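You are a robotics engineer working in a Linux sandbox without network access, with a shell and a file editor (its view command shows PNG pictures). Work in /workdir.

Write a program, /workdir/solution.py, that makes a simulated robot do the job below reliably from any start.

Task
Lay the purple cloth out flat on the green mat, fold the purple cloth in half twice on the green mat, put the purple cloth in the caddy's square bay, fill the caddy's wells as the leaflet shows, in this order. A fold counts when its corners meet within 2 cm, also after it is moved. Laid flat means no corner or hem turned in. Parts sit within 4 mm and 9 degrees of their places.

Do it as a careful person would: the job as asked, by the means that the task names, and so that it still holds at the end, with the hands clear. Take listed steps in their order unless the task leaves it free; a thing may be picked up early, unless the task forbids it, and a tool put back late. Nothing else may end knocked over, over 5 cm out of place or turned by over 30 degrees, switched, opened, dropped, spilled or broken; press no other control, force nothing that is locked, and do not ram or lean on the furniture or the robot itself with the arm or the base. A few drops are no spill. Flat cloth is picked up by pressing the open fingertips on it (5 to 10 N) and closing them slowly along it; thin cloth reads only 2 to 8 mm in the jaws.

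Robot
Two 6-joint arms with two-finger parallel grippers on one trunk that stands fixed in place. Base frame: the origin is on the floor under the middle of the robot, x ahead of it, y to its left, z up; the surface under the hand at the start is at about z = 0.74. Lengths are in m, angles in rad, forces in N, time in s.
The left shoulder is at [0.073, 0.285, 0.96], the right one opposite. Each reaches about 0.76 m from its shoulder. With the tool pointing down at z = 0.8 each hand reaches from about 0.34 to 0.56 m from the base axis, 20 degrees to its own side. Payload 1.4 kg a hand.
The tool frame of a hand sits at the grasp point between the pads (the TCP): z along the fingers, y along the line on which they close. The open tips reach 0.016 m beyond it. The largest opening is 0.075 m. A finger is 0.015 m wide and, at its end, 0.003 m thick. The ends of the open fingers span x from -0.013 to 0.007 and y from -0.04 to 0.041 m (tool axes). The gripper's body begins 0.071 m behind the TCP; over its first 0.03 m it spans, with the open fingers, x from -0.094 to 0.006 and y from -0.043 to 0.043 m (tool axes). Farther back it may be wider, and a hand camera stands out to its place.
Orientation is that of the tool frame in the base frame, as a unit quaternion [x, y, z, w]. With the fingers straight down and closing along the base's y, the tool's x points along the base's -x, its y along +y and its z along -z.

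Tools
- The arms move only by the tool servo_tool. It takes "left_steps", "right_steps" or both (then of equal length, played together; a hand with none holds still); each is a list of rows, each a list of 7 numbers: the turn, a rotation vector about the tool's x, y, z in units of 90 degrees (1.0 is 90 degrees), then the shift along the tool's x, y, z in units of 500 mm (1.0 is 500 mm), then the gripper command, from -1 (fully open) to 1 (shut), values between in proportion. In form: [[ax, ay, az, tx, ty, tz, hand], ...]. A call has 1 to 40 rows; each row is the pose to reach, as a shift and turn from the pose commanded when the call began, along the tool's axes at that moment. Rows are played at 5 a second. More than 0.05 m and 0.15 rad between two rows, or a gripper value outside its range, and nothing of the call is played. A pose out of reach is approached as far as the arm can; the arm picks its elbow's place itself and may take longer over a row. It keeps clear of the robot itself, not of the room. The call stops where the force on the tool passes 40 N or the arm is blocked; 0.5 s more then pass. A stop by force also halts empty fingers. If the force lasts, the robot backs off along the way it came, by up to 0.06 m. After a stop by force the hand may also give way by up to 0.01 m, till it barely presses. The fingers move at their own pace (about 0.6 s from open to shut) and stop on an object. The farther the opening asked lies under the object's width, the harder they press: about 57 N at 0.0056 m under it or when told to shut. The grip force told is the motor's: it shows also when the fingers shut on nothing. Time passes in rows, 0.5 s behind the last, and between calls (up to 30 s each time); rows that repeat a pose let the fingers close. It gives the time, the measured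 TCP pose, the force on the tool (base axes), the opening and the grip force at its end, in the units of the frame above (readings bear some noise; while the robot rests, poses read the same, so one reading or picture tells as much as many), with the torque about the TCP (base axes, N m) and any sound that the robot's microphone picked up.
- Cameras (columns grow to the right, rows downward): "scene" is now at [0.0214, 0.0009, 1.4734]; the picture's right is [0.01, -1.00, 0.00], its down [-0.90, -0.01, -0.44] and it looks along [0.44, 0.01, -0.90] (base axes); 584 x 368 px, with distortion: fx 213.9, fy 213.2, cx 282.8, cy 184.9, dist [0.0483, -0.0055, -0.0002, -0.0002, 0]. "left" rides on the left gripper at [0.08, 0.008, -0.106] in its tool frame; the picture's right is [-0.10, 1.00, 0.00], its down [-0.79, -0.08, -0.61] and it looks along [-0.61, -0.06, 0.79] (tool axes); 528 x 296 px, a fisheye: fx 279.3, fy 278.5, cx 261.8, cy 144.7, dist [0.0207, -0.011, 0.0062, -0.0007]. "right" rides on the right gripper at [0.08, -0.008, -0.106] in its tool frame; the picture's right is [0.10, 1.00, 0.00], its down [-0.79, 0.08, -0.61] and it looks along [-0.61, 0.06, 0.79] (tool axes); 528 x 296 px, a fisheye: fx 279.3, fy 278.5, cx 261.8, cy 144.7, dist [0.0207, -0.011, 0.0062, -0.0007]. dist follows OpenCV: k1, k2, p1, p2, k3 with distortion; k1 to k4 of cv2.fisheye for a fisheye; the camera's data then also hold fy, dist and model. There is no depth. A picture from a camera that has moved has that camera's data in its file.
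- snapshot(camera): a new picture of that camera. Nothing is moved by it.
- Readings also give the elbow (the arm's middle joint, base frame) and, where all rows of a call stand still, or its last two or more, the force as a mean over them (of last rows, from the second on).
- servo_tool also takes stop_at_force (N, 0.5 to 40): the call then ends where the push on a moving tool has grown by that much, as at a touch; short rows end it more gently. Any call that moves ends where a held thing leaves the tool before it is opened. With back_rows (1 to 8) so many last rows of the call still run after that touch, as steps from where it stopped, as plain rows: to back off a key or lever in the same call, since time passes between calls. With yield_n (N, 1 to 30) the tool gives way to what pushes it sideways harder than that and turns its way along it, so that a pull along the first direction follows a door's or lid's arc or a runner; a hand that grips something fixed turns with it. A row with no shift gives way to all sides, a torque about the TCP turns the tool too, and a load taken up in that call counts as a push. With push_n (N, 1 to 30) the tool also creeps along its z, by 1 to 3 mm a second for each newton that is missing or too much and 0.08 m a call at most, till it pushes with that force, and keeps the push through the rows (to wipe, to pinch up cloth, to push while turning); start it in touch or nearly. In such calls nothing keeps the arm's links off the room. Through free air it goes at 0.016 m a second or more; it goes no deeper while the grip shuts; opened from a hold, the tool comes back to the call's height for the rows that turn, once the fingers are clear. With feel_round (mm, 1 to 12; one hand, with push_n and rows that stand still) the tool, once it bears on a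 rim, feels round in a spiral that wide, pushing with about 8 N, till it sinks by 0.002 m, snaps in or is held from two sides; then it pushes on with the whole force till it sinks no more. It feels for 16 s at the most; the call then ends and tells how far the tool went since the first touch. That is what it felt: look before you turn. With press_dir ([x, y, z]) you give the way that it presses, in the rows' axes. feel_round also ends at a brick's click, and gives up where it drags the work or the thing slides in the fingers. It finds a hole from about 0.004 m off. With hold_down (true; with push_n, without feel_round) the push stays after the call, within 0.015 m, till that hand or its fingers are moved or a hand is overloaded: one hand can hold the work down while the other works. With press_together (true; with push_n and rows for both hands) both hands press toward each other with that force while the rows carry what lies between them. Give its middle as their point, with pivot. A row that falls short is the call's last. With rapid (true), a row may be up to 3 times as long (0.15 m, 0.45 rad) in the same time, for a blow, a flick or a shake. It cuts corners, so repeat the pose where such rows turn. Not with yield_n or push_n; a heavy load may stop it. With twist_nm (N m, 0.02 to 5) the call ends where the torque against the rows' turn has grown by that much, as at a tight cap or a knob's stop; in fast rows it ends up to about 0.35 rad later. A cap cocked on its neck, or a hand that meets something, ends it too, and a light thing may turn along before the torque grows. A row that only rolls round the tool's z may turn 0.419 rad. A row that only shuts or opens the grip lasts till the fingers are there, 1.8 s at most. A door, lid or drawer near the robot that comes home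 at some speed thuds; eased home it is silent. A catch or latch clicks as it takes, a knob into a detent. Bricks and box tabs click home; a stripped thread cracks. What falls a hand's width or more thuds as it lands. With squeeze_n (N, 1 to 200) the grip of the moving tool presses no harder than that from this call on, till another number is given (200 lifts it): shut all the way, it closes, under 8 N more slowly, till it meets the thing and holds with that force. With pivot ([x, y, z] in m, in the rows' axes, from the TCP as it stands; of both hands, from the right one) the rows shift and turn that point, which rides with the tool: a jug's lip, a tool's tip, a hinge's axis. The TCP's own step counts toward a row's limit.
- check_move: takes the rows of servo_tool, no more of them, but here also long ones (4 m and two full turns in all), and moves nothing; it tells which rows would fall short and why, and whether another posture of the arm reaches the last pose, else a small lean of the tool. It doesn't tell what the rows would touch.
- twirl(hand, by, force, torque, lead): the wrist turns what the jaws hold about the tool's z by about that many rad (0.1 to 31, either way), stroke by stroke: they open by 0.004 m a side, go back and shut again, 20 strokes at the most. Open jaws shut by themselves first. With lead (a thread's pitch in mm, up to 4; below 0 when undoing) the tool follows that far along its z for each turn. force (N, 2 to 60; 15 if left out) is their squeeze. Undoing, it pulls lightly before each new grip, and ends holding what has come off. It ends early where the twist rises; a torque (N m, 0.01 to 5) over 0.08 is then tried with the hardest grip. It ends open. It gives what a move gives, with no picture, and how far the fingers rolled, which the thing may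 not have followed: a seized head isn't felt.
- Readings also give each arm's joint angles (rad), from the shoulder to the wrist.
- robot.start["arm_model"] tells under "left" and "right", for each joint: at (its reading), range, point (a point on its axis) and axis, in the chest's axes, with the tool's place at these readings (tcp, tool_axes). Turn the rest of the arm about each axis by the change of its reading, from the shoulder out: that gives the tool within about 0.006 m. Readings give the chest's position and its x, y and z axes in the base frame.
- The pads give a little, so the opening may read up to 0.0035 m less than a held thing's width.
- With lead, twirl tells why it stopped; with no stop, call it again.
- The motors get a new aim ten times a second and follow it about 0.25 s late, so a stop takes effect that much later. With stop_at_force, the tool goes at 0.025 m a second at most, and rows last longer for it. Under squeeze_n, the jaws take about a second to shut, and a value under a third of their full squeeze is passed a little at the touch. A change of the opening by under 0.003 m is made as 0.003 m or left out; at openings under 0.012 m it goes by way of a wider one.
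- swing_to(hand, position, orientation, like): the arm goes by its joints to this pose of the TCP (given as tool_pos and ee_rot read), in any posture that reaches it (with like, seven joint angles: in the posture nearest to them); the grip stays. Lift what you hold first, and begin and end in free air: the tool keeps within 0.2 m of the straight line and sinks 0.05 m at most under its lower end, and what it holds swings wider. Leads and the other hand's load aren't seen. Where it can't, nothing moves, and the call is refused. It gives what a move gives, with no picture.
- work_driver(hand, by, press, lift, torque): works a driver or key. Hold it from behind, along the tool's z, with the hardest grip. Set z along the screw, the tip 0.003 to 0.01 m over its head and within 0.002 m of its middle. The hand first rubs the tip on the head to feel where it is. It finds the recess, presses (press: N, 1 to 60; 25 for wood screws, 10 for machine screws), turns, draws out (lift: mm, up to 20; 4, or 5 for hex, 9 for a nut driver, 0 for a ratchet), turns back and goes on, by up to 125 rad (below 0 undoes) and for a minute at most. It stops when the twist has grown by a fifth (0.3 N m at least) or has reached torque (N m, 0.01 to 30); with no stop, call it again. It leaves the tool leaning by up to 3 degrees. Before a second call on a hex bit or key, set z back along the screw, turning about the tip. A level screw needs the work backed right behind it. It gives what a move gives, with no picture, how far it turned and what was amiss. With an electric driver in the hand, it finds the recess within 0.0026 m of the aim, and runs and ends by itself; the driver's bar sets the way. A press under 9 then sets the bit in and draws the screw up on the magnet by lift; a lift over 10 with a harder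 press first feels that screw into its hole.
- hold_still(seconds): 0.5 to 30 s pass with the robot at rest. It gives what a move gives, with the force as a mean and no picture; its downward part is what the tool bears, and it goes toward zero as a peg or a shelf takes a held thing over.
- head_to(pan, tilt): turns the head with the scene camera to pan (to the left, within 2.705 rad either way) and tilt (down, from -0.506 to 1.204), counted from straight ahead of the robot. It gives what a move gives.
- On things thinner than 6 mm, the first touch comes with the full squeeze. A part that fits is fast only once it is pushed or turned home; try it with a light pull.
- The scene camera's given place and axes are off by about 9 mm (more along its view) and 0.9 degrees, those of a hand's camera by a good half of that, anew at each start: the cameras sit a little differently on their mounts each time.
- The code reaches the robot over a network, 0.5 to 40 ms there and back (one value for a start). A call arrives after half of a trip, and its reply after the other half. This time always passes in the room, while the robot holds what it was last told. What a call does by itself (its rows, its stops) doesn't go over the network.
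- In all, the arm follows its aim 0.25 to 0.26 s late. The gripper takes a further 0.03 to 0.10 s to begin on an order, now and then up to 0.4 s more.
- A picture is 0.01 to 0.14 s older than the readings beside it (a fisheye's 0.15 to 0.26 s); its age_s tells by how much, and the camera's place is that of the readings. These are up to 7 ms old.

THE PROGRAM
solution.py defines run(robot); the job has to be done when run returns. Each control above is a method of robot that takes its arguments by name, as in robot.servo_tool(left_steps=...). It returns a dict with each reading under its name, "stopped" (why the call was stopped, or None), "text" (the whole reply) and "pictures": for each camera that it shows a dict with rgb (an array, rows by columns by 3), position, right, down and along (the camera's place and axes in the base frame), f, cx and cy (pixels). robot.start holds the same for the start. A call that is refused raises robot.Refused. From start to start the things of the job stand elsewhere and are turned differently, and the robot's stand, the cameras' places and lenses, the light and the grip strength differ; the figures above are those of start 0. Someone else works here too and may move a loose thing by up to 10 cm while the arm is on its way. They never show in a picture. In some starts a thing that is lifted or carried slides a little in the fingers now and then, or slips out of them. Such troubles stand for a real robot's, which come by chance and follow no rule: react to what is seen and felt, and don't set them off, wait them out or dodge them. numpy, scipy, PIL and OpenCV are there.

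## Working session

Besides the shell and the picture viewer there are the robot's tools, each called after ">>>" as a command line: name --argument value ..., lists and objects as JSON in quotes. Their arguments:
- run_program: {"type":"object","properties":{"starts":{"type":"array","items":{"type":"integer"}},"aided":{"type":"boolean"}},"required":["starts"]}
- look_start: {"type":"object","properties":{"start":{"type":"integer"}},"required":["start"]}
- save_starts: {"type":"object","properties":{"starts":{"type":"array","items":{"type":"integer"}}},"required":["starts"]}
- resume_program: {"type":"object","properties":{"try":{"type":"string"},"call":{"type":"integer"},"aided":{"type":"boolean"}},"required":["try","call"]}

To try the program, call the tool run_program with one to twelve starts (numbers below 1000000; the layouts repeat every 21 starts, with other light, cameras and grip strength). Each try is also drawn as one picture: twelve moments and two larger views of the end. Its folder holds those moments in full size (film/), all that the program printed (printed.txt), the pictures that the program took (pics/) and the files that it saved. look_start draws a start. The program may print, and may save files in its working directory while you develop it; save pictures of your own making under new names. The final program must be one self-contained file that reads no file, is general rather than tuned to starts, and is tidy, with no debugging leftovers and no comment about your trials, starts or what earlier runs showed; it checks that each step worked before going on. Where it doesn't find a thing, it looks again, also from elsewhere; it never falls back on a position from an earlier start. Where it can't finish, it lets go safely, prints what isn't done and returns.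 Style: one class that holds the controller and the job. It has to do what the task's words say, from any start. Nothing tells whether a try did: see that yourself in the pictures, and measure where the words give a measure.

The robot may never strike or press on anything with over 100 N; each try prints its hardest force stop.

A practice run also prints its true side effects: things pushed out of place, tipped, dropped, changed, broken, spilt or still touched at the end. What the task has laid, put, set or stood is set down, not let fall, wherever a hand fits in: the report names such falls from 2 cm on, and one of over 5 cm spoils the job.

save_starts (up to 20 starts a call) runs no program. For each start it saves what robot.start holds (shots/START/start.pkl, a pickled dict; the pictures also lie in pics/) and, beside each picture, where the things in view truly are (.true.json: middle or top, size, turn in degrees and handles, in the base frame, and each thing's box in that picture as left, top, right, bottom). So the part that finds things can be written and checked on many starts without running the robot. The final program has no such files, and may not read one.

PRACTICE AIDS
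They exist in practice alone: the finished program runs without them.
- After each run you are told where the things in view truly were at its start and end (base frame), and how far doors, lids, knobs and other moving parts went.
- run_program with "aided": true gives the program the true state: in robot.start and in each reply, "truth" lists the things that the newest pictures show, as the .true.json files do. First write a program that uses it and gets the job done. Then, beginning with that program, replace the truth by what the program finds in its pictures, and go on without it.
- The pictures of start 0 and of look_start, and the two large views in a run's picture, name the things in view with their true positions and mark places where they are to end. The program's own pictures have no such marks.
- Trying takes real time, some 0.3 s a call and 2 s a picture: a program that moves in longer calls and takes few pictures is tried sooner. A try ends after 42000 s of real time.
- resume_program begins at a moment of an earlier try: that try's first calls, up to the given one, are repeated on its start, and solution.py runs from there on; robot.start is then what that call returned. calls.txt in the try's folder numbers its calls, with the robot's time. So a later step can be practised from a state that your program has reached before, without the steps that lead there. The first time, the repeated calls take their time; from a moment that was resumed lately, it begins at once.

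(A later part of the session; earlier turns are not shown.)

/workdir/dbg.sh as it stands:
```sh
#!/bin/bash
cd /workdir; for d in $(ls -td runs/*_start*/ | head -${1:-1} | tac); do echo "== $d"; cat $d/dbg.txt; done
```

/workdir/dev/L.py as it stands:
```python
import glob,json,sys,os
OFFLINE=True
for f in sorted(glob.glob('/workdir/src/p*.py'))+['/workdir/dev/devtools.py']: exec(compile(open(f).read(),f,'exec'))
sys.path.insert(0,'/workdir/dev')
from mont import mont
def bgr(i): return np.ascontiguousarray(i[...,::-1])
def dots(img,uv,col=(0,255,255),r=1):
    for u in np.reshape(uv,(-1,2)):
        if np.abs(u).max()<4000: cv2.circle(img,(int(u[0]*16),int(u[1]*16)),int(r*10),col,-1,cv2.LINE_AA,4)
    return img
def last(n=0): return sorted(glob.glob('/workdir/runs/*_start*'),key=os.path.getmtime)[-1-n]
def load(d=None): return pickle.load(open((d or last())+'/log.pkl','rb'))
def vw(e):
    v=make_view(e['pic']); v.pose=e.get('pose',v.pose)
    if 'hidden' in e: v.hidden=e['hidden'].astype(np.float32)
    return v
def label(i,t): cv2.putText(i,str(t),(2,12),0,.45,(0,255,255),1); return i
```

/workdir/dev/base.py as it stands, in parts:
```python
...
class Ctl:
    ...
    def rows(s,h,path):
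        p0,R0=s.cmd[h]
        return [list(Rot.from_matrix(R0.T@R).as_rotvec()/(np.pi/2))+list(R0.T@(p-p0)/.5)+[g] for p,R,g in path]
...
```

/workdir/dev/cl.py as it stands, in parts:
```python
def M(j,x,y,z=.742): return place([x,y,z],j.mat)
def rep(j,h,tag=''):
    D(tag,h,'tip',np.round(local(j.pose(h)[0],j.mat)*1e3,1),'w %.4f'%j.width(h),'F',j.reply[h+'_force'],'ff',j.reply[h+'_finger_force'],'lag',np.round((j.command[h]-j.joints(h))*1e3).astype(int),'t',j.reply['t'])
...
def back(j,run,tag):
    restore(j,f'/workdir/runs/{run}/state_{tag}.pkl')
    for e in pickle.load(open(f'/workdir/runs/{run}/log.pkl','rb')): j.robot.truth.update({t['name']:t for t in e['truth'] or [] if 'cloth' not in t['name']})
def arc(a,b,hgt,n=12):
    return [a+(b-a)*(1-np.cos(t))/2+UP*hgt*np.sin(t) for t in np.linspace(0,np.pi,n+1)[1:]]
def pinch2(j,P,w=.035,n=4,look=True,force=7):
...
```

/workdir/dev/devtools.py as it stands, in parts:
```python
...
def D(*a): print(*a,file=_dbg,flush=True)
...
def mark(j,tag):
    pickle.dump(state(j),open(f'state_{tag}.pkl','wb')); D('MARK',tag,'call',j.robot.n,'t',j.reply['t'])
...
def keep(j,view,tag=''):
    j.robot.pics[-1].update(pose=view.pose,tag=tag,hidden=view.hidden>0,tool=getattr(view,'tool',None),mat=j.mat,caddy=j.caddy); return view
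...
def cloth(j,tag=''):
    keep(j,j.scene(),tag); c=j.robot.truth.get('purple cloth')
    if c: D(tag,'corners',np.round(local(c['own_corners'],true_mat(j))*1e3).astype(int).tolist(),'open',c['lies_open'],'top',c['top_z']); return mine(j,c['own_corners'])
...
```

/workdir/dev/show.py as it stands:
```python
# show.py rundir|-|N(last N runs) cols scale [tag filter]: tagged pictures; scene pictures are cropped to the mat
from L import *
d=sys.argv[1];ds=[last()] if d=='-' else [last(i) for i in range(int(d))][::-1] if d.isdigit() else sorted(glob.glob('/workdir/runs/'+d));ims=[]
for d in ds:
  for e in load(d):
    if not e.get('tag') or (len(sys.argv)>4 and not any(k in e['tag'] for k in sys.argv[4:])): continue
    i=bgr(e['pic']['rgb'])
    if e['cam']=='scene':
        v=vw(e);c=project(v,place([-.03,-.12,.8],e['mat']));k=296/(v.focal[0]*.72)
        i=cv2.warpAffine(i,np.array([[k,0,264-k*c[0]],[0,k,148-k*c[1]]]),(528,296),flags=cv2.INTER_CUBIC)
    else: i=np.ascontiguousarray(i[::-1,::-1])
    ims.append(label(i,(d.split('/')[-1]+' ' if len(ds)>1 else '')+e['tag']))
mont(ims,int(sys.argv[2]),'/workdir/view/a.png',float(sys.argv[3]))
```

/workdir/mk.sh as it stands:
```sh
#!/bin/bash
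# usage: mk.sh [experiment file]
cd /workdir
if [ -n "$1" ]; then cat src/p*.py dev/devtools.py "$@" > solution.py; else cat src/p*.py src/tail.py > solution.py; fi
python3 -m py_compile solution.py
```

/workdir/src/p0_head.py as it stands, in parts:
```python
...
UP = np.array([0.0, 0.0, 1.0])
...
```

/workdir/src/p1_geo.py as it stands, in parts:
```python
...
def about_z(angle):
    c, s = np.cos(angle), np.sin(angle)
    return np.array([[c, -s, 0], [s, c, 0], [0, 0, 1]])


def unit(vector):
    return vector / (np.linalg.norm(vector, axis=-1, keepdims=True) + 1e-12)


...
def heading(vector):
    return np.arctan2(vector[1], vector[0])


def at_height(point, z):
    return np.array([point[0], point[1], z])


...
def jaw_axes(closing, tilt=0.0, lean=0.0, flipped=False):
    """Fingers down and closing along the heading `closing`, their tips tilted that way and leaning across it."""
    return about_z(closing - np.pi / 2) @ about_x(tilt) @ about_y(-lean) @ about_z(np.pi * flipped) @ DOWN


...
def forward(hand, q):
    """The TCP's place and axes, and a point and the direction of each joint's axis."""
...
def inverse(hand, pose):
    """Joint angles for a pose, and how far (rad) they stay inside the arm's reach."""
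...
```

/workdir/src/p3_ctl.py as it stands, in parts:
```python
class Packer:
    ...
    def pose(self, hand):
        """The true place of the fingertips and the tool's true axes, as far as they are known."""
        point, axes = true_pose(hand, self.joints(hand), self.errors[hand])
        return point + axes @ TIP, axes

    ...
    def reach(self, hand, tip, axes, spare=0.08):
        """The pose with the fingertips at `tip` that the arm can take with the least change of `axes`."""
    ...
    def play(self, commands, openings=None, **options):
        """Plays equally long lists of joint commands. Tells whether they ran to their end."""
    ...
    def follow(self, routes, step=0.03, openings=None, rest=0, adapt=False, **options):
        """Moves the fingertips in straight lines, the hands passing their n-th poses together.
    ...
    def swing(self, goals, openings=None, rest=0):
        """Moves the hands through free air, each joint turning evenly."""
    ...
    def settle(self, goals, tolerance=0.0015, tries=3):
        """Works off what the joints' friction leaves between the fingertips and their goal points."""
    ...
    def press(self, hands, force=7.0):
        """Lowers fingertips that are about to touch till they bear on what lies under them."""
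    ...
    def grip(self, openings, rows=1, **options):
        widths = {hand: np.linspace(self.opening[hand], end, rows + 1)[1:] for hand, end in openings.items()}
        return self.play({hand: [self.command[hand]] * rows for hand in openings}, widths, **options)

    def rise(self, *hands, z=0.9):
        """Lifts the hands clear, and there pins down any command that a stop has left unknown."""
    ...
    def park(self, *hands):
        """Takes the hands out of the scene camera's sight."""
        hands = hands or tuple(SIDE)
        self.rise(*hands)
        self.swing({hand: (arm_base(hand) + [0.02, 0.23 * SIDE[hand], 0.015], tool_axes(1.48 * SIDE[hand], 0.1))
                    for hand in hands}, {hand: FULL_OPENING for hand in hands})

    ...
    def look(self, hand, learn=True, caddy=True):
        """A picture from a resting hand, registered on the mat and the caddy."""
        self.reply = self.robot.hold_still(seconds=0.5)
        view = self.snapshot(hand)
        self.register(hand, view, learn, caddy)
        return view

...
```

```bash
cd /workdir; ./dbg.sh; cd dev; python3 show.py - 3 0.9
```

```text
== runs/016_start10/
 corners [[-207, -203, 748], [-218, 88, 746], [83, 107, 744], [91, -194, 744]] open 1.0 top 0.751
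miss right [-1.1946 -0.2295 11.2617]
miss left [-2.2064 -1.2903 12.3378]
miss right [ 0.7942  0.3572 15.302 ]
miss left [ 0.6754  0.7002 14.8083]
down right tip [-195.6 -188.9  741. ] w 0.0396 F [1.8, 1.8, 7.3] ff 0.1 lag [ -2   0  69 -86   3  -1] t 143.3
down left tip [-205.    74.8  743.4] w 0.0396 F [0.0, 1.2, 7.9] ff 0.1 lag [  2  28  14 -22   3   0] t 143.3
pinched right tip [-188.2 -177.7  741.5] w 0.0031 F [-4.1, -6.0, 2.2] ff 53.9 lag [ -2  12  41 -11   0  -4] t 145.4
pinched left tip [-194.6   72.9  743.3] w 0.0040 F [1.2, -0.6, 5.8] ff 36.5 lag [-1 27 13  9 37 -6] t 145.4
miss right [-0.374   8.6554  5.3915]
miss left [-3.5428 -5.7269 -0.2764]
miss right [-4.5392  4.3491  0.6962]
miss left [-2.4552 -6.6792 -0.0203]
miss right [-0.8715  5.9844  0.8446]
miss left [-3.2855 -5.9762 -0.7511]
hang corners [[-207, -184, 1061], [-213, 90, 1063], [-219, 107, 790], [-205, -192, 786]] open 0.1 top 1.074
MARK hang call 25 t 153.5
miss right [-3.7415  6.4704  1.0183]
miss left [-3.0619 -5.9022 -1.8352]
half corners [[-59, -184, 904], [-53, 90, 901], [-180, 100, 745], [-157, -198, 746]] open 0.48 top 0.913
MARK half call 27 t 156.6
 corners [[-143, -183, 761], [-169, 92, 756], [-180, 100, 745], [-157, -198, 746]] open 0.51 top 0.769
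 left tip [-169.3   82.1  754.1] w 0.0037 F [-1.0, -3.3, 0.5] ff 35.7 lag [-12  11 -18 -18   6  -3] t 163.1
 right tip [-143.6 -179.5  759.4] w 0.0029 F [1.1, 4.1, -1.4] ff 53.6 lag [-13 -13  14  13   8 -16] t 163.1
fold1 corners [[-165, -200, 748], [-193, 96, 747], [-180, 100, 745], [-157, -198, 745]] open 0.52 top 0.765
MARK fold1 call 39 t 172.5
miss left [-1.4521 -1.7692 12.35  ]
miss left [ 0.1604 -0.8846 13.9833]
down left tip [-130.5   92.5  745.8] w 0.0449 F [-0.1, -0.1, 8.0] ff 0.1 lag [ -2  38  30 -51   6   4] t 182.6
pinched left tip [-129.7   78.1  745.1] w 0.0090 F [-0.1, -2.8, 10.8] ff 53.5 lag [-11  39  25 -63  58 -11] t 189.6
 corners [[-167, -191, 748], [-182, 73, 834], [-169, 73, 824], [-158, -189, 745]] open 0.44 top 0.84
 corners [[-167, -191, 748], [-176, -23, 877], [-162, -24, 865], [-158, -189, 745]] open 0.3 top 0.882
 corners [[-167, -191, 748], [-169, -121, 850], [-156, -121, 837], [-158, -189, 745]] open 0.22 top 0.854
 corners [[-168, -190, 748], [-166, -177, 793], [-156, -165, 768], [-158, -189, 744]] open 0.24 top 0.793
fold2 corners [[-168, -190, 747], [-168, -246, 747], [-156, -232, 750], [-158, -189, 744]] open 0.32 top 0.772
MARK end call 71 t 207.6
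```

View /workdir/view/a.png

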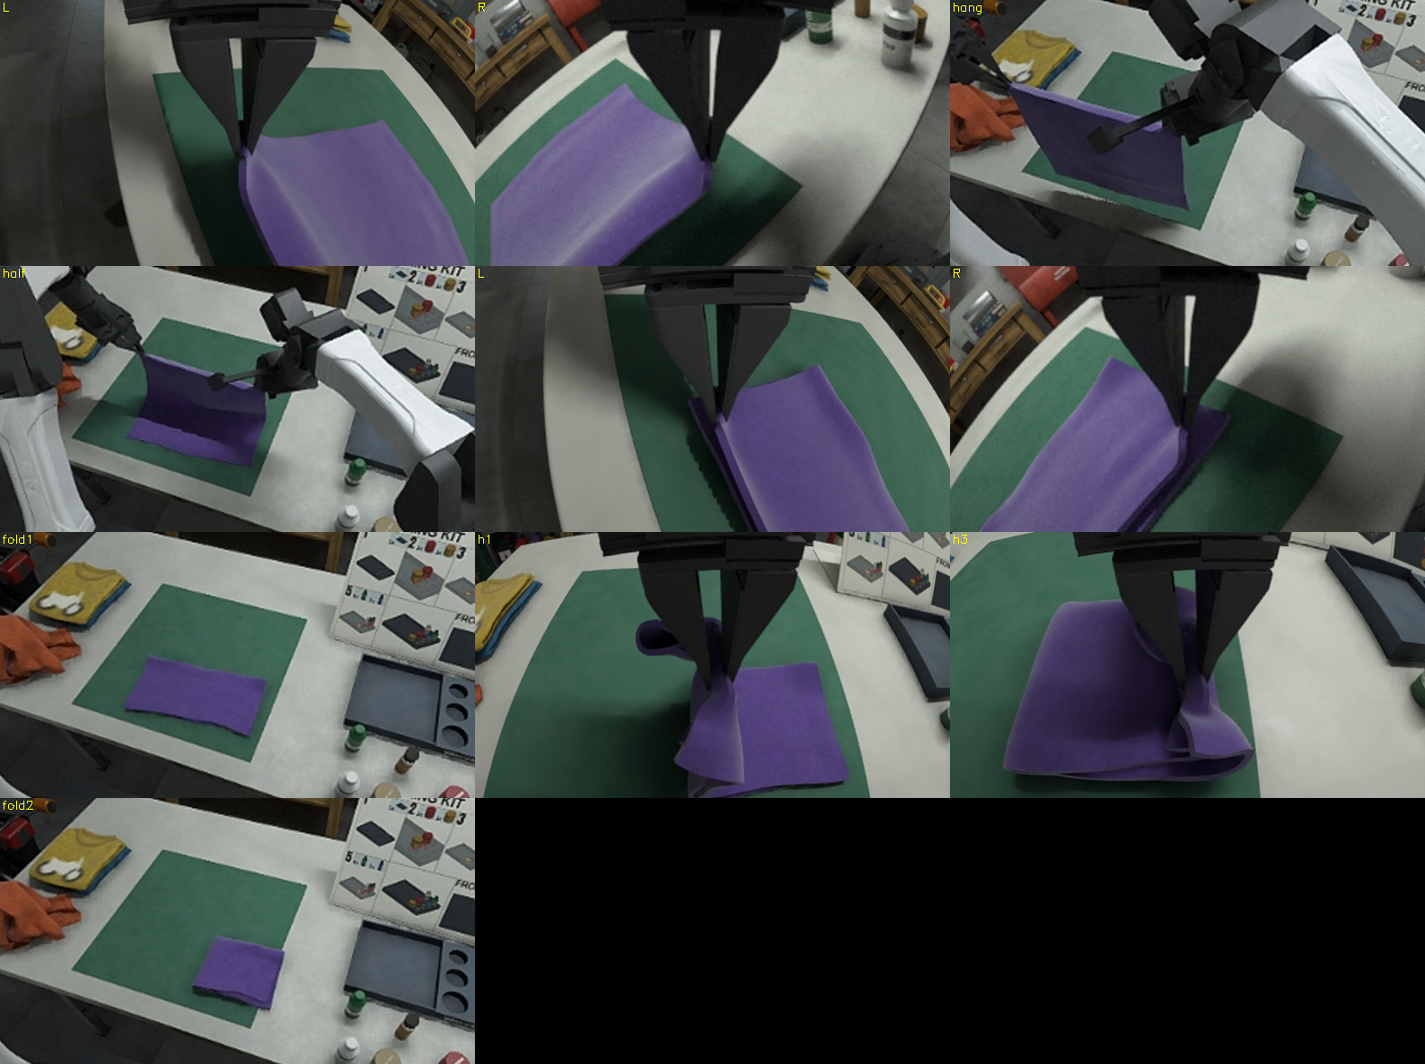

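```bash
cd /workdir; sed -i "/D('miss',h/d" dev/cl.py; cat > dev/e12.py <<'E'
def experiment(j):
    back(j,'016_start10','half'); y=j.mat[2]
    A,B,C,Dd=cloth(j,'')
    ey=unit(at_height(C-Dd,0)); ex=np.cross(ey,UP); m=(C+Dd)/2-.007*ey+.023*ex
    G={'right':at_height(m-.13*ey,.755),'left':at_height(m+.135*ey,.755)}
    RR={'right':jaw_axes(y+.5,.4),'left':jaw_axes(y-.3,.4,0,1)}
    j.follow({h:[(G[h]+.06*ex+.07*UP,RR[h])] for h in G},.02,adapt=True); keep(j,j.look('left'),'L'); keep(j,j.look('right'),'R')
    j.follow({h:[(G[h]+.005*ex+.02*UP,RR[h]),(G[h],RR[h])] for h in G},.02,adapt=True); j.settle(G,.003,2)
    rep(j,'left'); rep(j,'right')
    j.grip({'left':.025,'right':.025},2)
    j.park(); A,B,C,Dd=cloth(j,'fold1'); mark(j,'fold1')
    h='left'; s=(B+C)/2; t=(A+Dd)/2; d=unit(at_height(t-s,0)); c=heading(d); o=.06*np.cross(UP,d)
    pinch2(j,{h:j.reach(h,at_height(s+o+.008*d,.745),jaw_axes(c+np.pi))},w=.04,look=False,force=5)
    R=j.pose(h)[1]; P=arc(at_height(s+o+.02*d,.745),at_height(t+o-.04*d,.77),.10)
    j.follow({h:[(p,R) for p in P]},.02,adapt=True); cloth(j,''); keep(j,j.look(h),'h'); rep(j,h)
    j.grip({h:.03},3); j.park(h); A,B,C,Dd=cloth(j,'fold2'); mark(j,'fold2')
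    h='right'; s=(A+B+C+Dd)/4
    pinch2(j,{h:j.reach(h,at_height(s+.05*ey+.012*ex,.745),jaw_axes(heading(ex),0,0,1))},w=.05,look=True,force=5)
    p,R=j.pose(h); R=jaw_axes(heading(ex),0,0,1)
    j.follow({h:[(p+.02*ex+.06*UP,R),(p+.1*ex+.19*UP,R)]},.02,adapt=True); cloth(j,'lifted'); keep(j,j.look(h),'h'); rep(j,h)
    R=jaw_axes(y,0,0,1)
    j.follow({h:[(M(j,0,-.3,.94),R),(M(j,.10,-.504,.93),R)]},.02,adapt=True); cloth(j,''); mark(j,'over')
    j.follow({h:[(M(j,.10,-.504,.87),R),(M(j,.0,-.504,.785),jaw_axes(y,.3,0,1)),(M(j,-.01,-.504,.765),jaw_axes(y,.3,0,1))]},.015,adapt=True); cloth(j,''); keep(j,j.look(h),'h'); rep(j,h)
    j.grip({h:.04},3); j.rise(h); keep(j,j.look(h),'h'); j.park(h); cloth(j,'stowed')
E
./mk.sh dev/cl.py dev/e12.py
```

```text
(no output)
```

>>> resume_program --try "runs/016_start10" --call 113 --aided true

```text
start 10: the program ran to its end; ended at 247 s after 56 calls; force stops 0; side effects: none; picture: runs/017_start10/film.png
truly, at the start (base frame, m): purple cloth middle [0.482, 0.069, 0.749], its own corners [[0.571, 0.008, 0.762], [0.306, 0.12, 0.766], [0.362, 0.109, 0.748], [0.652, 0.096, 0.743]], 43% lying open; green mat top [0.548, 0.356, 0.741], turned -93.0 degrees; caddy's square bay top [0.554, -0.123, 0.745], turned -93.0 degrees; wax tin middle [0.314, -0.125, 0.76], turned -27.0 degrees; chrome paste tin middle [0.35, -0.248, 0.76], turned -39.0 degrees; alloy polish bottle middle [0.312, -0.05, 0.782], turned 32.0 degrees; touch-up paint bottle middle [0.354, -0.328, 0.77], turned 153.0 degrees; visor spray bottle middle [0.404, -0.327, 0.785], turned -62.0 degrees; saddle soap bottle middle [0.417, -0.05, 0.78], turned 150.0 degrees; spoke brush middle [0.394, -0.154, 0.777], turned 117.0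 degrees; caddy middle [0.551, -0.184, 0.755], turned -93.0 degrees; polishing kit leaflet middle [0.779, -0.16, 0.873], turned -96.0 degrees
truly, at the end (base frame, m): purple cloth middle [0.576, -0.098, 0.765], its own corners [[0.535, -0.15, 0.75], [0.537, -0.209, 0.748], [0.522, -0.084, 0.748], [0.614, 0.069, 0.743]], 37% lying open; green mat top [0.548, 0.356, 0.741], turned -93.0 degrees; caddy's square bay top [0.554, -0.123, 0.745], turned -93.0 degrees; wax tin middle [0.314, -0.125, 0.76], turned -27.0 degrees; chrome paste tin middle [0.35, -0.248, 0.76], turned -39.0 degrees; alloy polish bottle middle [0.312, -0.05, 0.782], turned 32.0 degrees; touch-up paint bottle middle [0.354, -0.328, 0.77], turned 153.0 degrees; visor spray bottle middle [0.404, -0.327, 0.785], turned -62.0 degrees; saddle soap bottle middle [0.417, -0.05, 0.78], turned 150.0 degrees; spoke brush middle [0.394, -0.154, 0.777], turned 117.0 degrees; orange t-shirt middle [0.423, 0.751, 0.778], its own corners (two of the hem, then the upper outer ends) [[0.349, 0.754, 0.741], [0.421, 0.764, 0.741], [0.472, 0.653, 0.741], [0.377, 0.836, 0.741]], the middle of its top edge [0.501, 0.737, 0.747], 19% lying open
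```

```bash
cd /workdir; ./dbg.sh; cd dev; python3 show.py - 3 0.9
```

```text
== runs/017_start10/
 corners [[-59, -184, 904], [-53, 90, 901], [-180, 100, 745], [-157, -198, 746]] open 0.46 top 0.913
 left tip [-157.9   78.3  754.2] w 0.0037 F [-2.7, -3.3, 0.7] ff 35.6 lag [ -6  10 -17 -13  -7  -4] t 163.5
 right tip [-134.3 -180.7  755.8] w 0.0029 F [2.2, 4.8, -0.9] ff 54.3 lag [  3 -17  17  13   7   1] t 163.5
fold1 corners [[-160, -201, 750], [-185, 91, 750], [-180, 100, 745], [-157, -198, 745]] open 0.53 top 0.762
MARK fold1 call 13 t 173.6
down left tip [-122.9   92.5  746.3] w 0.0400 F [1.5, -0.3, 5.1] ff 0.1 lag [ -4  37   4 -17   0  -3] t 182.6
pinched left tip [-123.    86.   745.8] w 0.0026 F [-1.2, -2.0, 7.1] ff 51.5 lag [ -6  32  11 -33  29  -6] t 184.9
 corners [[-170, -183, 747], [-150, -133, 786], [-220, -13, 744], [-157, -198, 746]] open 0.35 top 0.786
 left tip [-104.3 -154.9  768.5] w 0.0026 F [0.4, -0.4, 1.6] ff 50.7 lag [ 6 16  4 -5  0 11] t 191.3
fold2 corners [[-170, -183, 747], [-154, -199, 763], [-220, -13, 744], [-157, -198, 746]] open 0.35 top 0.779
MARK fold2 call 31 t 203.1
down right tip [-167.3  -95.7  751.1] w 0.0506 F [-2.4, -4.3, 5.8] ff 0.1 lag [  1  13  29 -27  -5   2] t 216.7
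pinched right tip [-160.9  -90.5  757.4] w 0.0035 F [-0.4, -1.5, 1.2] ff 12.3 lag [  4  18  26   4 -13   8] t 223.3
lifted corners [[-88, -67, 752], [-99, -164, 891], [-105, -118, 765], [-157, -198, 746]] open 0.28 top 0.936
 right tip [-62.3 -85.7 937.1] w 0.0029 F [-0.5, 0.3, -0.5] ff 8.7 lag [ -5 -14 -28  -9   1 -10] t 227.7
 corners [[10, -501, 752], [57, -567, 881], [-5, -443, 755], [79, -280, 743]] open 0.33 top 0.934
MARK over call 46 t 233.4
 corners [[12, -506, 748], [12, -551, 748], [-4, -441, 748], [80, -283, 743]] open 0.35 top 0.812
 right tip [ -10.5 -503.7  762.9] w 0.0029 F [0.9, 0.0, 0.9] ff 8.5 lag [ 3  9 12 -4  5  9] t 238.2
stowed corners [[12, -506, 750], [17, -565, 748], [-4, -441, 748], [80, -283, 743]] open 0.37 top 0.803
MARK end call 56 t 247.2
```

View /workdir/view/a.png

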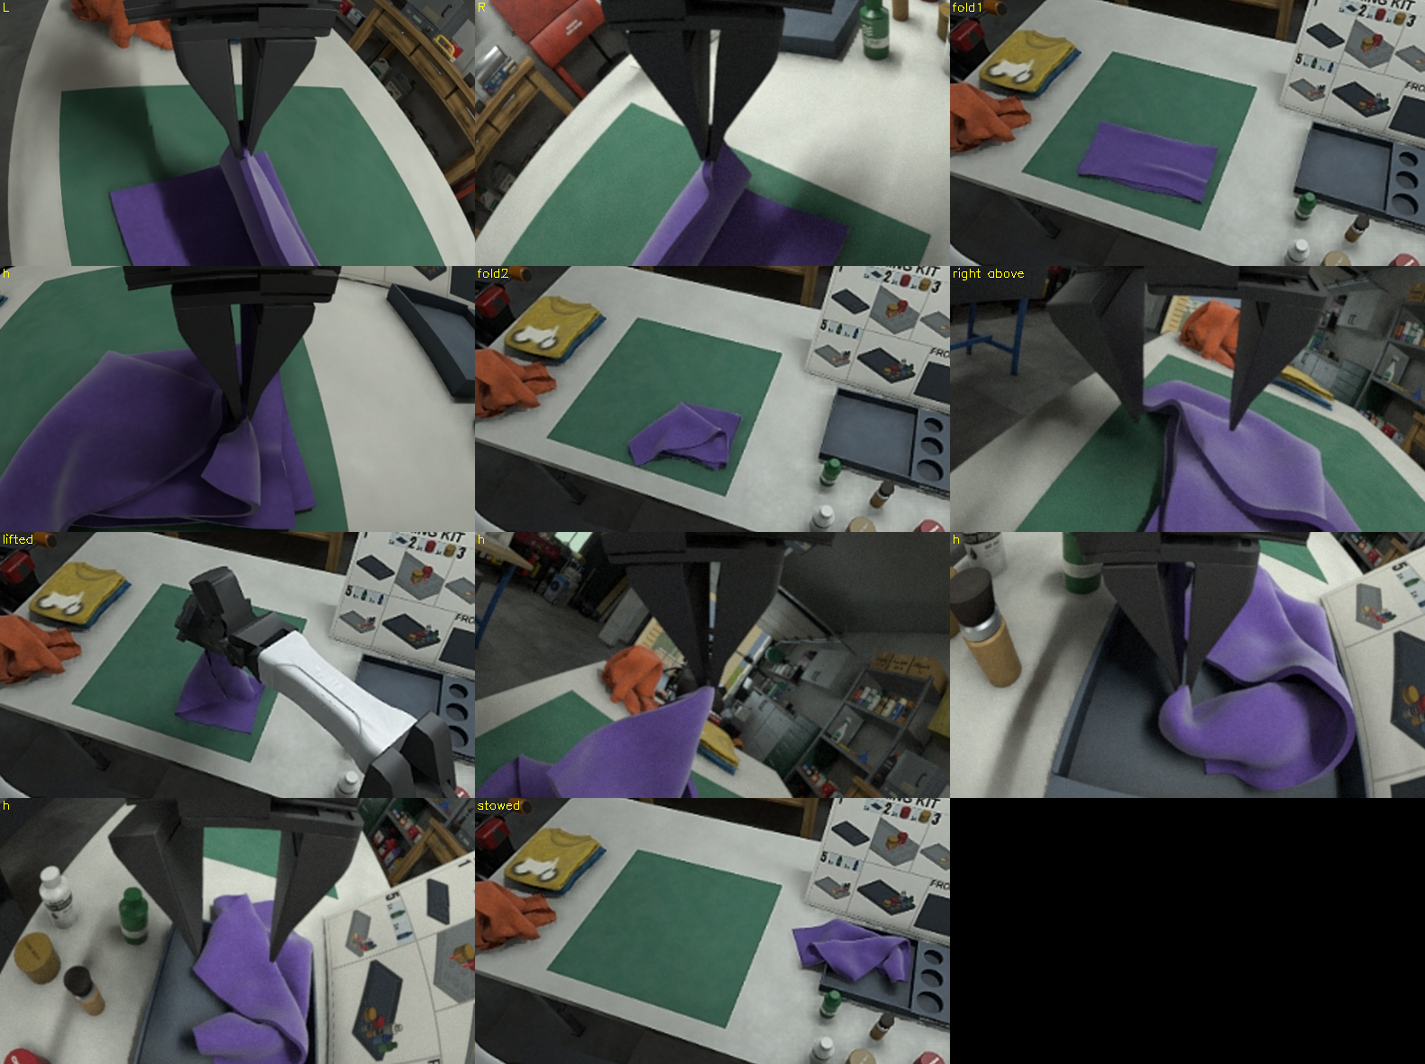

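```bash
cd /workdir; cat >> dev/cl.py <<'E'
def bite(j,h,edge,c,tilt,w,push,stay,force=5,flip=0,tag='',out=.008):
    """stay: 0 outer finger stands still, 1 inner finger stands still"""
    d=about_z(c)[:,0]; R=j.reach(h,at_height(edge+.03*d,.735),jaw_axes(c,tilt,0,flip))[1]; y=R[:,1]*np.sign(R[:,1]@d)
    tip=at_height(edge-out*d,.742)+y*w/2
    j.swing({h:j.reach(h,tip+.07*UP,R)},{h:w}); j.follow({h:[(tip+.025*UP,R)]}); j.look(h); j.follow({h:[(tip+.012*UP,R)]},.01); j.settle({h:tip+.012*UP},.002)
    j.follow({h:[(tip,R)]},.01); j.press([h],force); rep(j,h,'down')
    p,A,_=forward(h,j.command[h]); rows=[];W=[]
    for s in np.linspace(0,push,5)[1:] if push else []: rows.append(p+s*d); W.append(w)
    for k in np.linspace(0,1,5)[1:]: rows.append(p+push*d-k*y*w/2+stay*k*w*(y@d)*d); W.append(w*(1-k))
    j.play({h:[inverse(h,(r,A))[0] for r in rows]},{h:np.array(W)}); rep(j,h,'bitten')
    t=j.pose(h)[0]; j.follow({h:[(t+.04*UP+.01*d,R)]},.01); rep(j,h,'up'); keep(j,j.look(h),tag); cloth(j,'')
    return t,R
E
cat > dev/e13.py <<'E'
def experiment(j):
    back(j,'017_start10','fold1'); y=j.mat[2]; h='left'
    for v in [(.9,.03,.03,0),(.6,.035,.02,.5),(.25,.045,0,1)]:
        A,B,C,Dd=cloth(j,''); D(v)
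        d=unit(at_height(Dd-C,0)); o=.06*np.cross(UP,d)
        t,R=bite(j,h,C+o,heading(d),*v,flip=1,tag=str(v))
        j.follow({h:[(at_height(C+o+.025*d,.748),R)]},.01); j.grip({h:.03},2); j.follow({h:[(at_height(C+o-.01*d,.79),R)]},.01); keep(j,j.look(h),'after')
    cloth(j,'')
E
./mk.sh dev/cl.py dev/e13.py
```

```text
(no output)
```

>>> resume_program --try "runs/017_start10" --call 126 --aided true

```text
start 10: the program ran to its end; ended at 234 s after 72 calls; force stops 0; side effects: none; picture: runs/018_start10/film.png
truly, at the start (base frame, m): purple cloth middle [0.482, 0.069, 0.749], its own corners [[0.571, 0.008, 0.762], [0.306, 0.12, 0.766], [0.362, 0.109, 0.748], [0.652, 0.096, 0.743]], 43% lying open; green mat top [0.548, 0.356, 0.741], turned -93.0 degrees; caddy's square bay top [0.554, -0.123, 0.745], turned -93.0 degrees; wax tin middle [0.314, -0.125, 0.76], turned -27.0 degrees; chrome paste tin middle [0.35, -0.248, 0.76], turned -39.0 degrees; alloy polish bottle middle [0.312, -0.05, 0.782], turned 32.0 degrees; touch-up paint bottle middle [0.354, -0.328, 0.77], turned 153.0 degrees; visor spray bottle middle [0.404, -0.327, 0.785], turned -62.0 degrees; saddle soap bottle middle [0.417, -0.05, 0.78], turned 150.0 degrees; spoke brush middle [0.394, -0.154, 0.777], turned 117.0 degrees; caddy middle [0.551, -0.184, 0.755], turned -93.0 degrees; polishing kit leaflet middle [0.779, -0.16, 0.873], turned -96.0 degrees
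truly, at the end (base frame, m): purple cloth middle [0.445, 0.317, 0.748], its own corners [[0.378, 0.165, 0.75], [0.371, 0.463, 0.75], [0.378, 0.467, 0.745], [0.381, 0.166, 0.745]], 50% lying open; green mat top [0.548, 0.356, 0.741], turned -93.0 degrees; caddy's square bay top [0.554, -0.123, 0.745], turned -93.0 degrees; wax tin middle [0.314, -0.125, 0.76], turned -27.0 degrees; chrome paste tin middle [0.35, -0.248, 0.76], turned -39.0 degrees; alloy polish bottle middle [0.312, -0.05, 0.782], turned 32.0 degrees; touch-up paint bottle middle [0.354, -0.328, 0.77], turned 153.0 degrees; visor spray bottle middle [0.404, -0.327, 0.785], turned -62.0 degrees; saddle soap bottle middle [0.417, -0.05, 0.78], turned 150.0 degrees; spoke brush middle [0.394, -0.154, 0.777], turned 117.0 degrees; orange t-shirt middle [0.423, 0.751, 0.778], its own corners (two of the hem, then the upper outer ends) [[0.349, 0.754, 0.741], [0.421, 0.764, 0.741], [0.472, 0.653, 0.741], [0.377, 0.836, 0.741]], the middle of its top edge [0.501, 0.737, 0.747], 19% lying open; folded yellow t-shirt middle [0.655, 0.75, 0.771], turned -92.0 degrees; folded blue t-shirt middle [0.665, 0.741, 0.75], turned -94.0 degrees
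```

```bash
cd /workdir; ./dbg.sh; cd dev; python3 show.py - 2 0.9
```

```text
== runs/018_start10/
 corners [[-160, -201, 750], [-185, 91, 750], [-180, 100, 745], [-157, -198, 745]] open 0.53 top 0.762
(0.9, 0.03, 0.03, 0)
  ! 3 servo_tool None [('left hand out of reach, approached as far as the arm can', 'row 2 (row 2: joint 4 at its end (1 is at the shoulder); short by 0.02 m and 0.087 rad)')]
  ! 6 servo_tool None [('left hand out of reach, approached as far as the arm can', 'row 2 (row 2: joint 4 at its end (1 is at the shoulder); short by 0.007 m and 0.035 rad)')]
  ! 10 servo_tool None [('left hand out of reach, approached as far as the arm can', 'row 1 (row 1: joint 4 at its end (1 is at the shoulder); short by 0.019 m and 0.052 rad)')]
down left tip [-118.1  106.3  754.1] w 0.0304 F [-5.4, -3.2, 6.2] ff 0.0 lag [  0  53  -2 -23   0 -10] t 188.4
bitten left tip [-116.7   95.3  745.3] w 0.0020 F [-3.8, 0.5, 8.2] ff 51.1 lag [ 17  45  30 -47 -13 -13] t 190.5
  ! 19 servo_tool None [('left hand out of reach, approached as far as the arm can', 'row 5 (row 5: joint 4 at its end (1 is at the shoulder); short by 0.008 m and 0.017 rad)')]
up left tip [-116.5   85.8  770.6] w 0.0018 F [-0.5, 0.4, -0.9] ff 50.9 lag [0 0 0 0 0 0] t 192.1
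 corners [[-160, -201, 750], [-183, 92, 752], [-179, 100, 745], [-157, -198, 745]] open 0.52 top 0.769
  ! 25 servo_tool None [('left hand out of reach, approached as far as the arm can', 'row 2 (row 2: joint 4 at its end (1 is at the shoulder); short by 0.01 m and 0.0 rad)')]
 corners [[-160, -201, 750], [-179, 83, 773], [-179, 100, 745], [-157, -198, 745]] open 0.52 top 0.781
(0.6, 0.035, 0.02, 0.5)
down left tip [-118.1   99.7  751.6] w 0.0348 F [-6.8, -3.5, 5.6] ff 0.1 lag [  5  34  16 -40 -11   1] t 207.5
bitten left tip [-116.7   93.   744.1] w 0.0081 F [-1.1, 2.6, 5.0] ff 5.6 lag [ 27  43  24 -34 -26  11] t 209.6
up left tip [-114.3   88.   785.6] w 0.0037 F [1.2, 0.6, -1.6] ff 43.2 lag [  9 -21  11   1 -16   6] t 211.1
 corners [[-160, -201, 750], [-181, 90, 782], [-177, 93, 778], [-157, -198, 745]] open 0.5 top 0.794
  ! 49 servo_tool None [('left hand out of reach, approached as far as the arm can', 'row 4 (row 4: joint 4 at its end (1 is at the shoulder); short by 0.005 m and 0.0 rad)')]
 corners [[-160, -201, 750], [-184, 94, 749], [-176, 102, 745], [-158, -198, 744]] open 0.52 top 0.763
(0.25, 0.045, 0, 1)
down left tip [-118.5   92.5  746.3] w 0.0447 F [0.3, 1.2, 5.5] ff 0.1 lag [  1  22   7 -14 -12   8] t 224.5
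bitten left tip [-117.8   81.6  744.3] w 0.0066 F [2.3, 4.5, 8.1] ff 22.1 lag [ 24  20  28 -30 -18  12] t 225.8
up left tip [-119.5   73.1  782.9] w 0.0044 F [0.3, -0.5, -2.3] ff 54.1 lag [  8 -28   1  -9 -13   7] t 227.3
 corners [[-160, -199, 750], [-182, 87, 788], [-177, 91, 782], [-157, -198, 745]] open 0.48 top 0.806
 corners [[-160, -199, 750], [-182, 98, 750], [-175, 102, 745], [-157, -198, 745]] open 0.5 top 0.774
MARK end call 72 t 234.0
```

View /workdir/view/a.png

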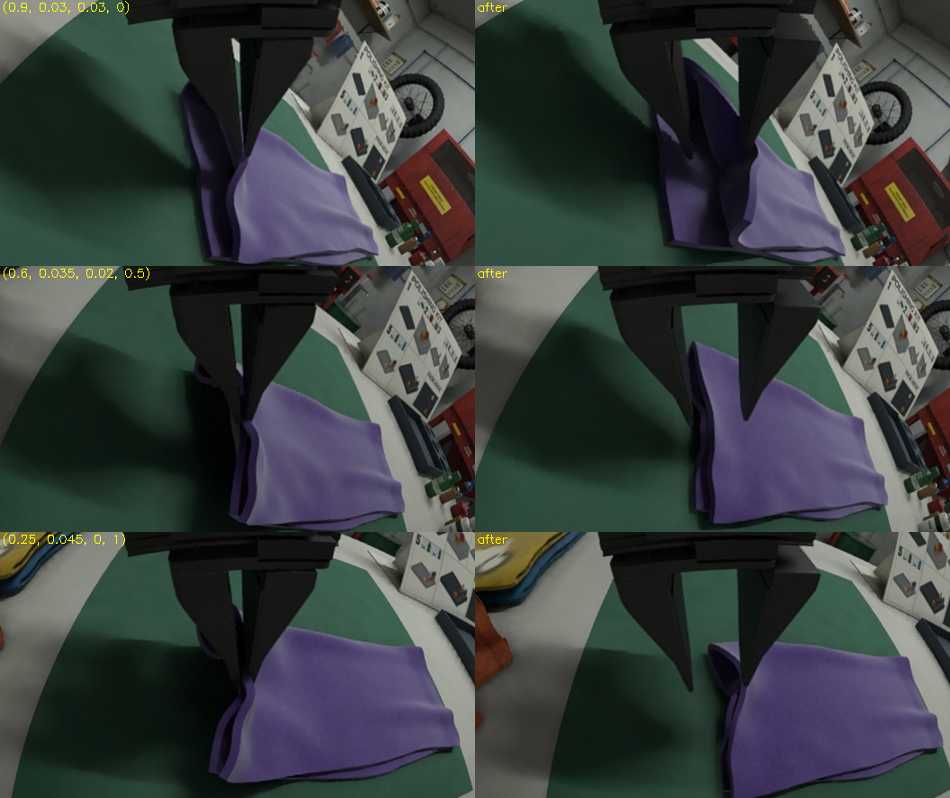

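```bash
cd /workdir; cat >> dev/cl.py <<'E'
def bite(j,h,edge,c,tilt,w,depth,force=3,flip=0,tag='',out=.008,pre=.5):
    d=about_z(c)[:,0]; R=jaw_axes(c,tilt,0,flip)
    for p in (at_height(edge+.04*d,.73),at_height(edge,.79)): R=j.reach(h,p,R,.12)[1]
    y=R[:,1]*np.sign(R[:,1]@d); tip=at_height(edge-out*d,.742)+y*w/2
    j.swing({h:j.reach(h,tip+.07*UP,R)},{h:w}); j.follow({h:[(tip+.025*UP,R)]}); j.look(h); j.follow({h:[(tip+.012*UP,R)]},.01); j.settle({h:tip+.012*UP},.002)
    j.follow({h:[(tip,R)]},.01); j.press([h],force); rep(j,h,'down')
    for _ in range(4):
        gap=pre*depth-(j.pose(h)[0]-y*w/2-edge)@d
        if gap<.003: break
        p,A,_=forward(h,j.command[h]); j.play({h:[inverse(h,(p+s*d,A))[0] for s in np.linspace(0,gap+.002,4)[1:]]}); rep(j,h,'slid %.4f'%gap)
    keep(j,j.look(h,learn=False),tag+' slid')
    p,A,_=forward(h,j.command[h]); K=np.linspace(0,1,5)[1:]
    j.play({h:[inverse(h,(p+k*((1-pre)*depth*d-y*w/2),A))[0] for k in K]},{h:w*(1-K)}); rep(j,h,'bitten')
    t=j.pose(h)[0]; D('depth',(t-edge)@d); j.follow({h:[(t+.04*UP+.01*d,R)]},.01); rep(j,h,'up'); keep(j,j.look(h),tag); cloth(j,'')
    return t,R
E
cat > dev/e14.py <<'E'
def experiment(j):
    back(j,'017_start10','fold1'); y=j.mat[2]; h='left'
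    A,B,C,Dd=cloth(j,''); ey=unit(at_height(C-Dd,0)); ex=np.cross(ey,UP); d=-ey; o=.06*ex; c=heading(d)
    t,R=bite(j,h,C+o,c,.4,.04,.025,flip=1,tag='two')
    e=at_height((A+Dd)/2+o-.025*d,.765); P=arc(t,e,.11)[1:]
    j.follow({h:[(p,jaw_axes(c,k,0,1)) for p,k in zip(P,np.linspace(.3,-.1,len(P)))]},.02,adapt=True); cloth(j,''); keep(j,j.look(h),'h'); rep(j,h)
    j.grip({h:.03},3); j.park(h); A,B,C,Dd=cloth(j,'fold2'); mark(j,'fold2')
    h='right'; s=(A+B+C+Dd)/4; c=heading(ex)
    p,R=bite(j,h,s+.055*ey-.003*ex,c,.45,.05,.03,flip=0,tag='four')
    R=jaw_axes(c,.1)
    j.follow({h:[(p+.1*ex+.19*UP,R)]},.02,adapt=True); cloth(j,'lifted'); rep(j,h)
    R=jaw_axes(y,.1)
    j.follow({h:[(M(j,0,-.3,.94),R),(M(j,.10,-.499,.93),R)]},.02,adapt=True); cloth(j,''); mark(j,'over')
    j.follow({h:[(M(j,.10,-.499,.87),R),(M(j,.0,-.499,.785),jaw_axes(y,.4)),(M(j,-.015,-.499,.76),jaw_axes(y,.4))]},.015,adapt=True); cloth(j,''); keep(j,j.look(h),'h'); rep(j,h)
    j.grip({h:.03},3); j.rise(h); keep(j,j.look(h),'h'); j.park(h); cloth(j,'stowed')
E
./mk.sh dev/cl.py dev/e14.py
```

```text
(no output)
```

>>> resume_program --try "runs/017_start10" --call 126 --aided true

```text
start 10: the program ran to its end; ended at 245 s after 60 calls; force stops 0; side effects: none; picture: runs/019_start10/film.png
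truly, at the start (base frame, m): purple cloth middle [0.482, 0.069, 0.749], its own corners [[0.571, 0.008, 0.762], [0.306, 0.12, 0.766], [0.362, 0.109, 0.748], [0.652, 0.096, 0.743]], 43% lying open; green mat top [0.548, 0.356, 0.741], turned -93.0 degrees; caddy's square bay top [0.554, -0.123, 0.745], turned -93.0 degrees; wax tin middle [0.314, -0.125, 0.76], turned -27.0 degrees; chrome paste tin middle [0.35, -0.248, 0.76], turned -39.0 degrees; alloy polish bottle middle [0.312, -0.05, 0.782], turned 32.0 degrees; touch-up paint bottle middle [0.354, -0.328, 0.77], turned 153.0 degrees; visor spray bottle middle [0.404, -0.327, 0.785], turned -62.0 degrees; saddle soap bottle middle [0.417, -0.05, 0.78], turned 150.0 degrees; spoke brush middle [0.394, -0.154, 0.777], turned 117.0 degrees; caddy middle [0.551, -0.184, 0.755], turned -93.0 degrees; polishing kit leaflet middle [0.779, -0.16, 0.873], turned -96.0 degrees
truly, at the end (base frame, m): purple cloth middle [0.561, -0.143, 0.765], its own corners [[0.504, -0.126, 0.748], [0.496, -0.151, 0.748], [0.474, -0.191, 0.748], [0.532, -0.053, 0.749]], 30% lying open; green mat top [0.548, 0.356, 0.741], turned -93.0 degrees; caddy's square bay top [0.554, -0.123, 0.745], turned -93.0 degrees; wax tin middle [0.314, -0.125, 0.76], turned -27.0 degrees; chrome paste tin middle [0.35, -0.248, 0.76], turned -39.0 degrees; alloy polish bottle middle [0.312, -0.05, 0.782], turned 32.0 degrees; touch-up paint bottle middle [0.354, -0.328, 0.77], turned 153.0 degrees; visor spray bottle middle [0.404, -0.327, 0.785], turned -62.0 degrees; saddle soap bottle middle [0.417, -0.05, 0.78], turned 150.0 degrees; spoke brush middle [0.394, -0.154, 0.777], turned 117.0 degrees
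```

```bash
cd /workdir; ./dbg.sh; cd dev; python3 show.py - 3 0.9
```

```text
== runs/019_start10/
 corners [[-160, -201, 750], [-185, 91, 750], [-180, 100, 745], [-157, -198, 745]] open 0.53 top 0.762
down left tip [-120.2   94.9  749.2] w 0.0400 F [-3.4, -2.6, 3.4] ff 0.1 lag [ -1  26   1 -35  -5   1] t 182.6
slid 0.0211 left tip [-118.1   90.9  748.4] w 0.0400 F [1.9, 4.9, 5.3] ff 0.6 lag [ 27  21  23 -26 -35   4] t 183.7
slid 0.0169 left tip [-114.8   79.7  747.9] w 0.0403 F [1.5, 7.0, 5.9] ff 0.8 lag [ 29  26  23 -11 -64  13] t 184.8
slid 0.0056 left tip [-112.8   74.1  747.8] w 0.0403 F [1.6, 7.0, 6.5] ff 1.4 lag [ 31  26  25  -7 -66  14] t 186.0
bitten left tip [-111.3   64.5  744.2] w 0.0079 F [-4.0, -0.5, 6.5] ff 34.5 lag [ 12  41   4  -9 -29   1] t 188.3
depth 0.04079782693526731
up left tip [-110.1   54.7  785.2] w 0.0077 F [-2.4, -0.6, -0.2] ff 33.8 lag [  6 -17  -6   2  -5  -4] t 189.8
 corners [[-160, -201, 750], [-167, 87, 783], [-155, 90, 778], [-157, -198, 745]] open 0.48 top 0.801
 corners [[-160, -202, 750], [-153, -150, 796], [-146, -141, 776], [-158, -198, 745]] open 0.25 top 0.797
 left tip [ -98.7 -170.2  764. ] w 0.0075 F [-0.2, 1.3, 2.9] ff 31.5 lag [ 7 22  0 14  8  3] t 196.7
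fold2 corners [[-161, -202, 748], [-171, -228, 748], [-168, -213, 760], [-158, -198, 744]] open 0.3 top 0.77
MARK fold2 call 28 t 203.1
down right tip [-163.7 -140.1  750.5] w 0.0506 F [-3.5, -4.2, 3.5] ff 0.4 lag [ -2  19  28 -31   8   0] t 216.1
slid 0.0222 right tip [-146.8 -134.8  750.7] w 0.0495 F [-2.2, -2.2, 2.0] ff 0.1 lag [-12  20  25 -22  14   1] t 217.7
slid 0.0050 right tip [-145.7 -133.9  750.5] w 0.0497 F [-3.1, -1.7, 3.3] ff 0.0 lag [-20  58 -53  16  15  -7] t 218.8
slid 0.0037 right tip [-144.8 -134.   750.2] w 0.0495 F [-3.0, -0.4, 3.2] ff 0.1 lag [-23  59 -53  15  27 -12] t 220.0
bitten right tip [-137.4 -130.4  748.8] w 0.0077 F [0.1, 6.4, 3.1] ff 38.7 lag [-24  20  31  41  37 -15] t 222.4
depth 0.036085522055097796
up right tip [-132.9 -143.5  785.9] w 0.0075 F [-0.9, -1.4, -0.7] ff 37.4 lag [ -2   2 -52  32   9  -1] t 224.0
 corners [[-156, -175, 760], [-160, -197, 751], [-154, -198, 782], [-153, -182, 753]] open 0.25 top 0.812
lifted corners [[-69, -146, 895], [-82, -168, 887], [-61, -172, 901], [-68, -152, 889]] open 0.16 top 0.949
 right tip [ -39.3 -126.8  925.4] w 0.0073 F [-3.5, -2.8, -2.1] ff 35.7 lag [ -4   1 -10 -28  -9  10] t 227.7
 corners [[55, -485, 906], [27, -494, 895], [45, -519, 908], [11, -502, 778]] open 0.17 top 0.945
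MARK over call 50 t 232.5
 corners [[-20, -484, 747], [-27, -509, 747], [-28, -540, 748], [4, -409, 749]] open 0.28 top 0.798
 right tip [ -12.2 -499.2  762.7] w 0.0066 F [0.8, -0.6, 2.2] ff 32.0 lag [ 9 20 13 -2 10  0] t 237.2
stowed corners [[-20, -484, 748], [-27, -509, 748], [-47, -550, 748], [4, -409, 749]] open 0.3 top 0.792
MARK end call 60 t 245.2
```

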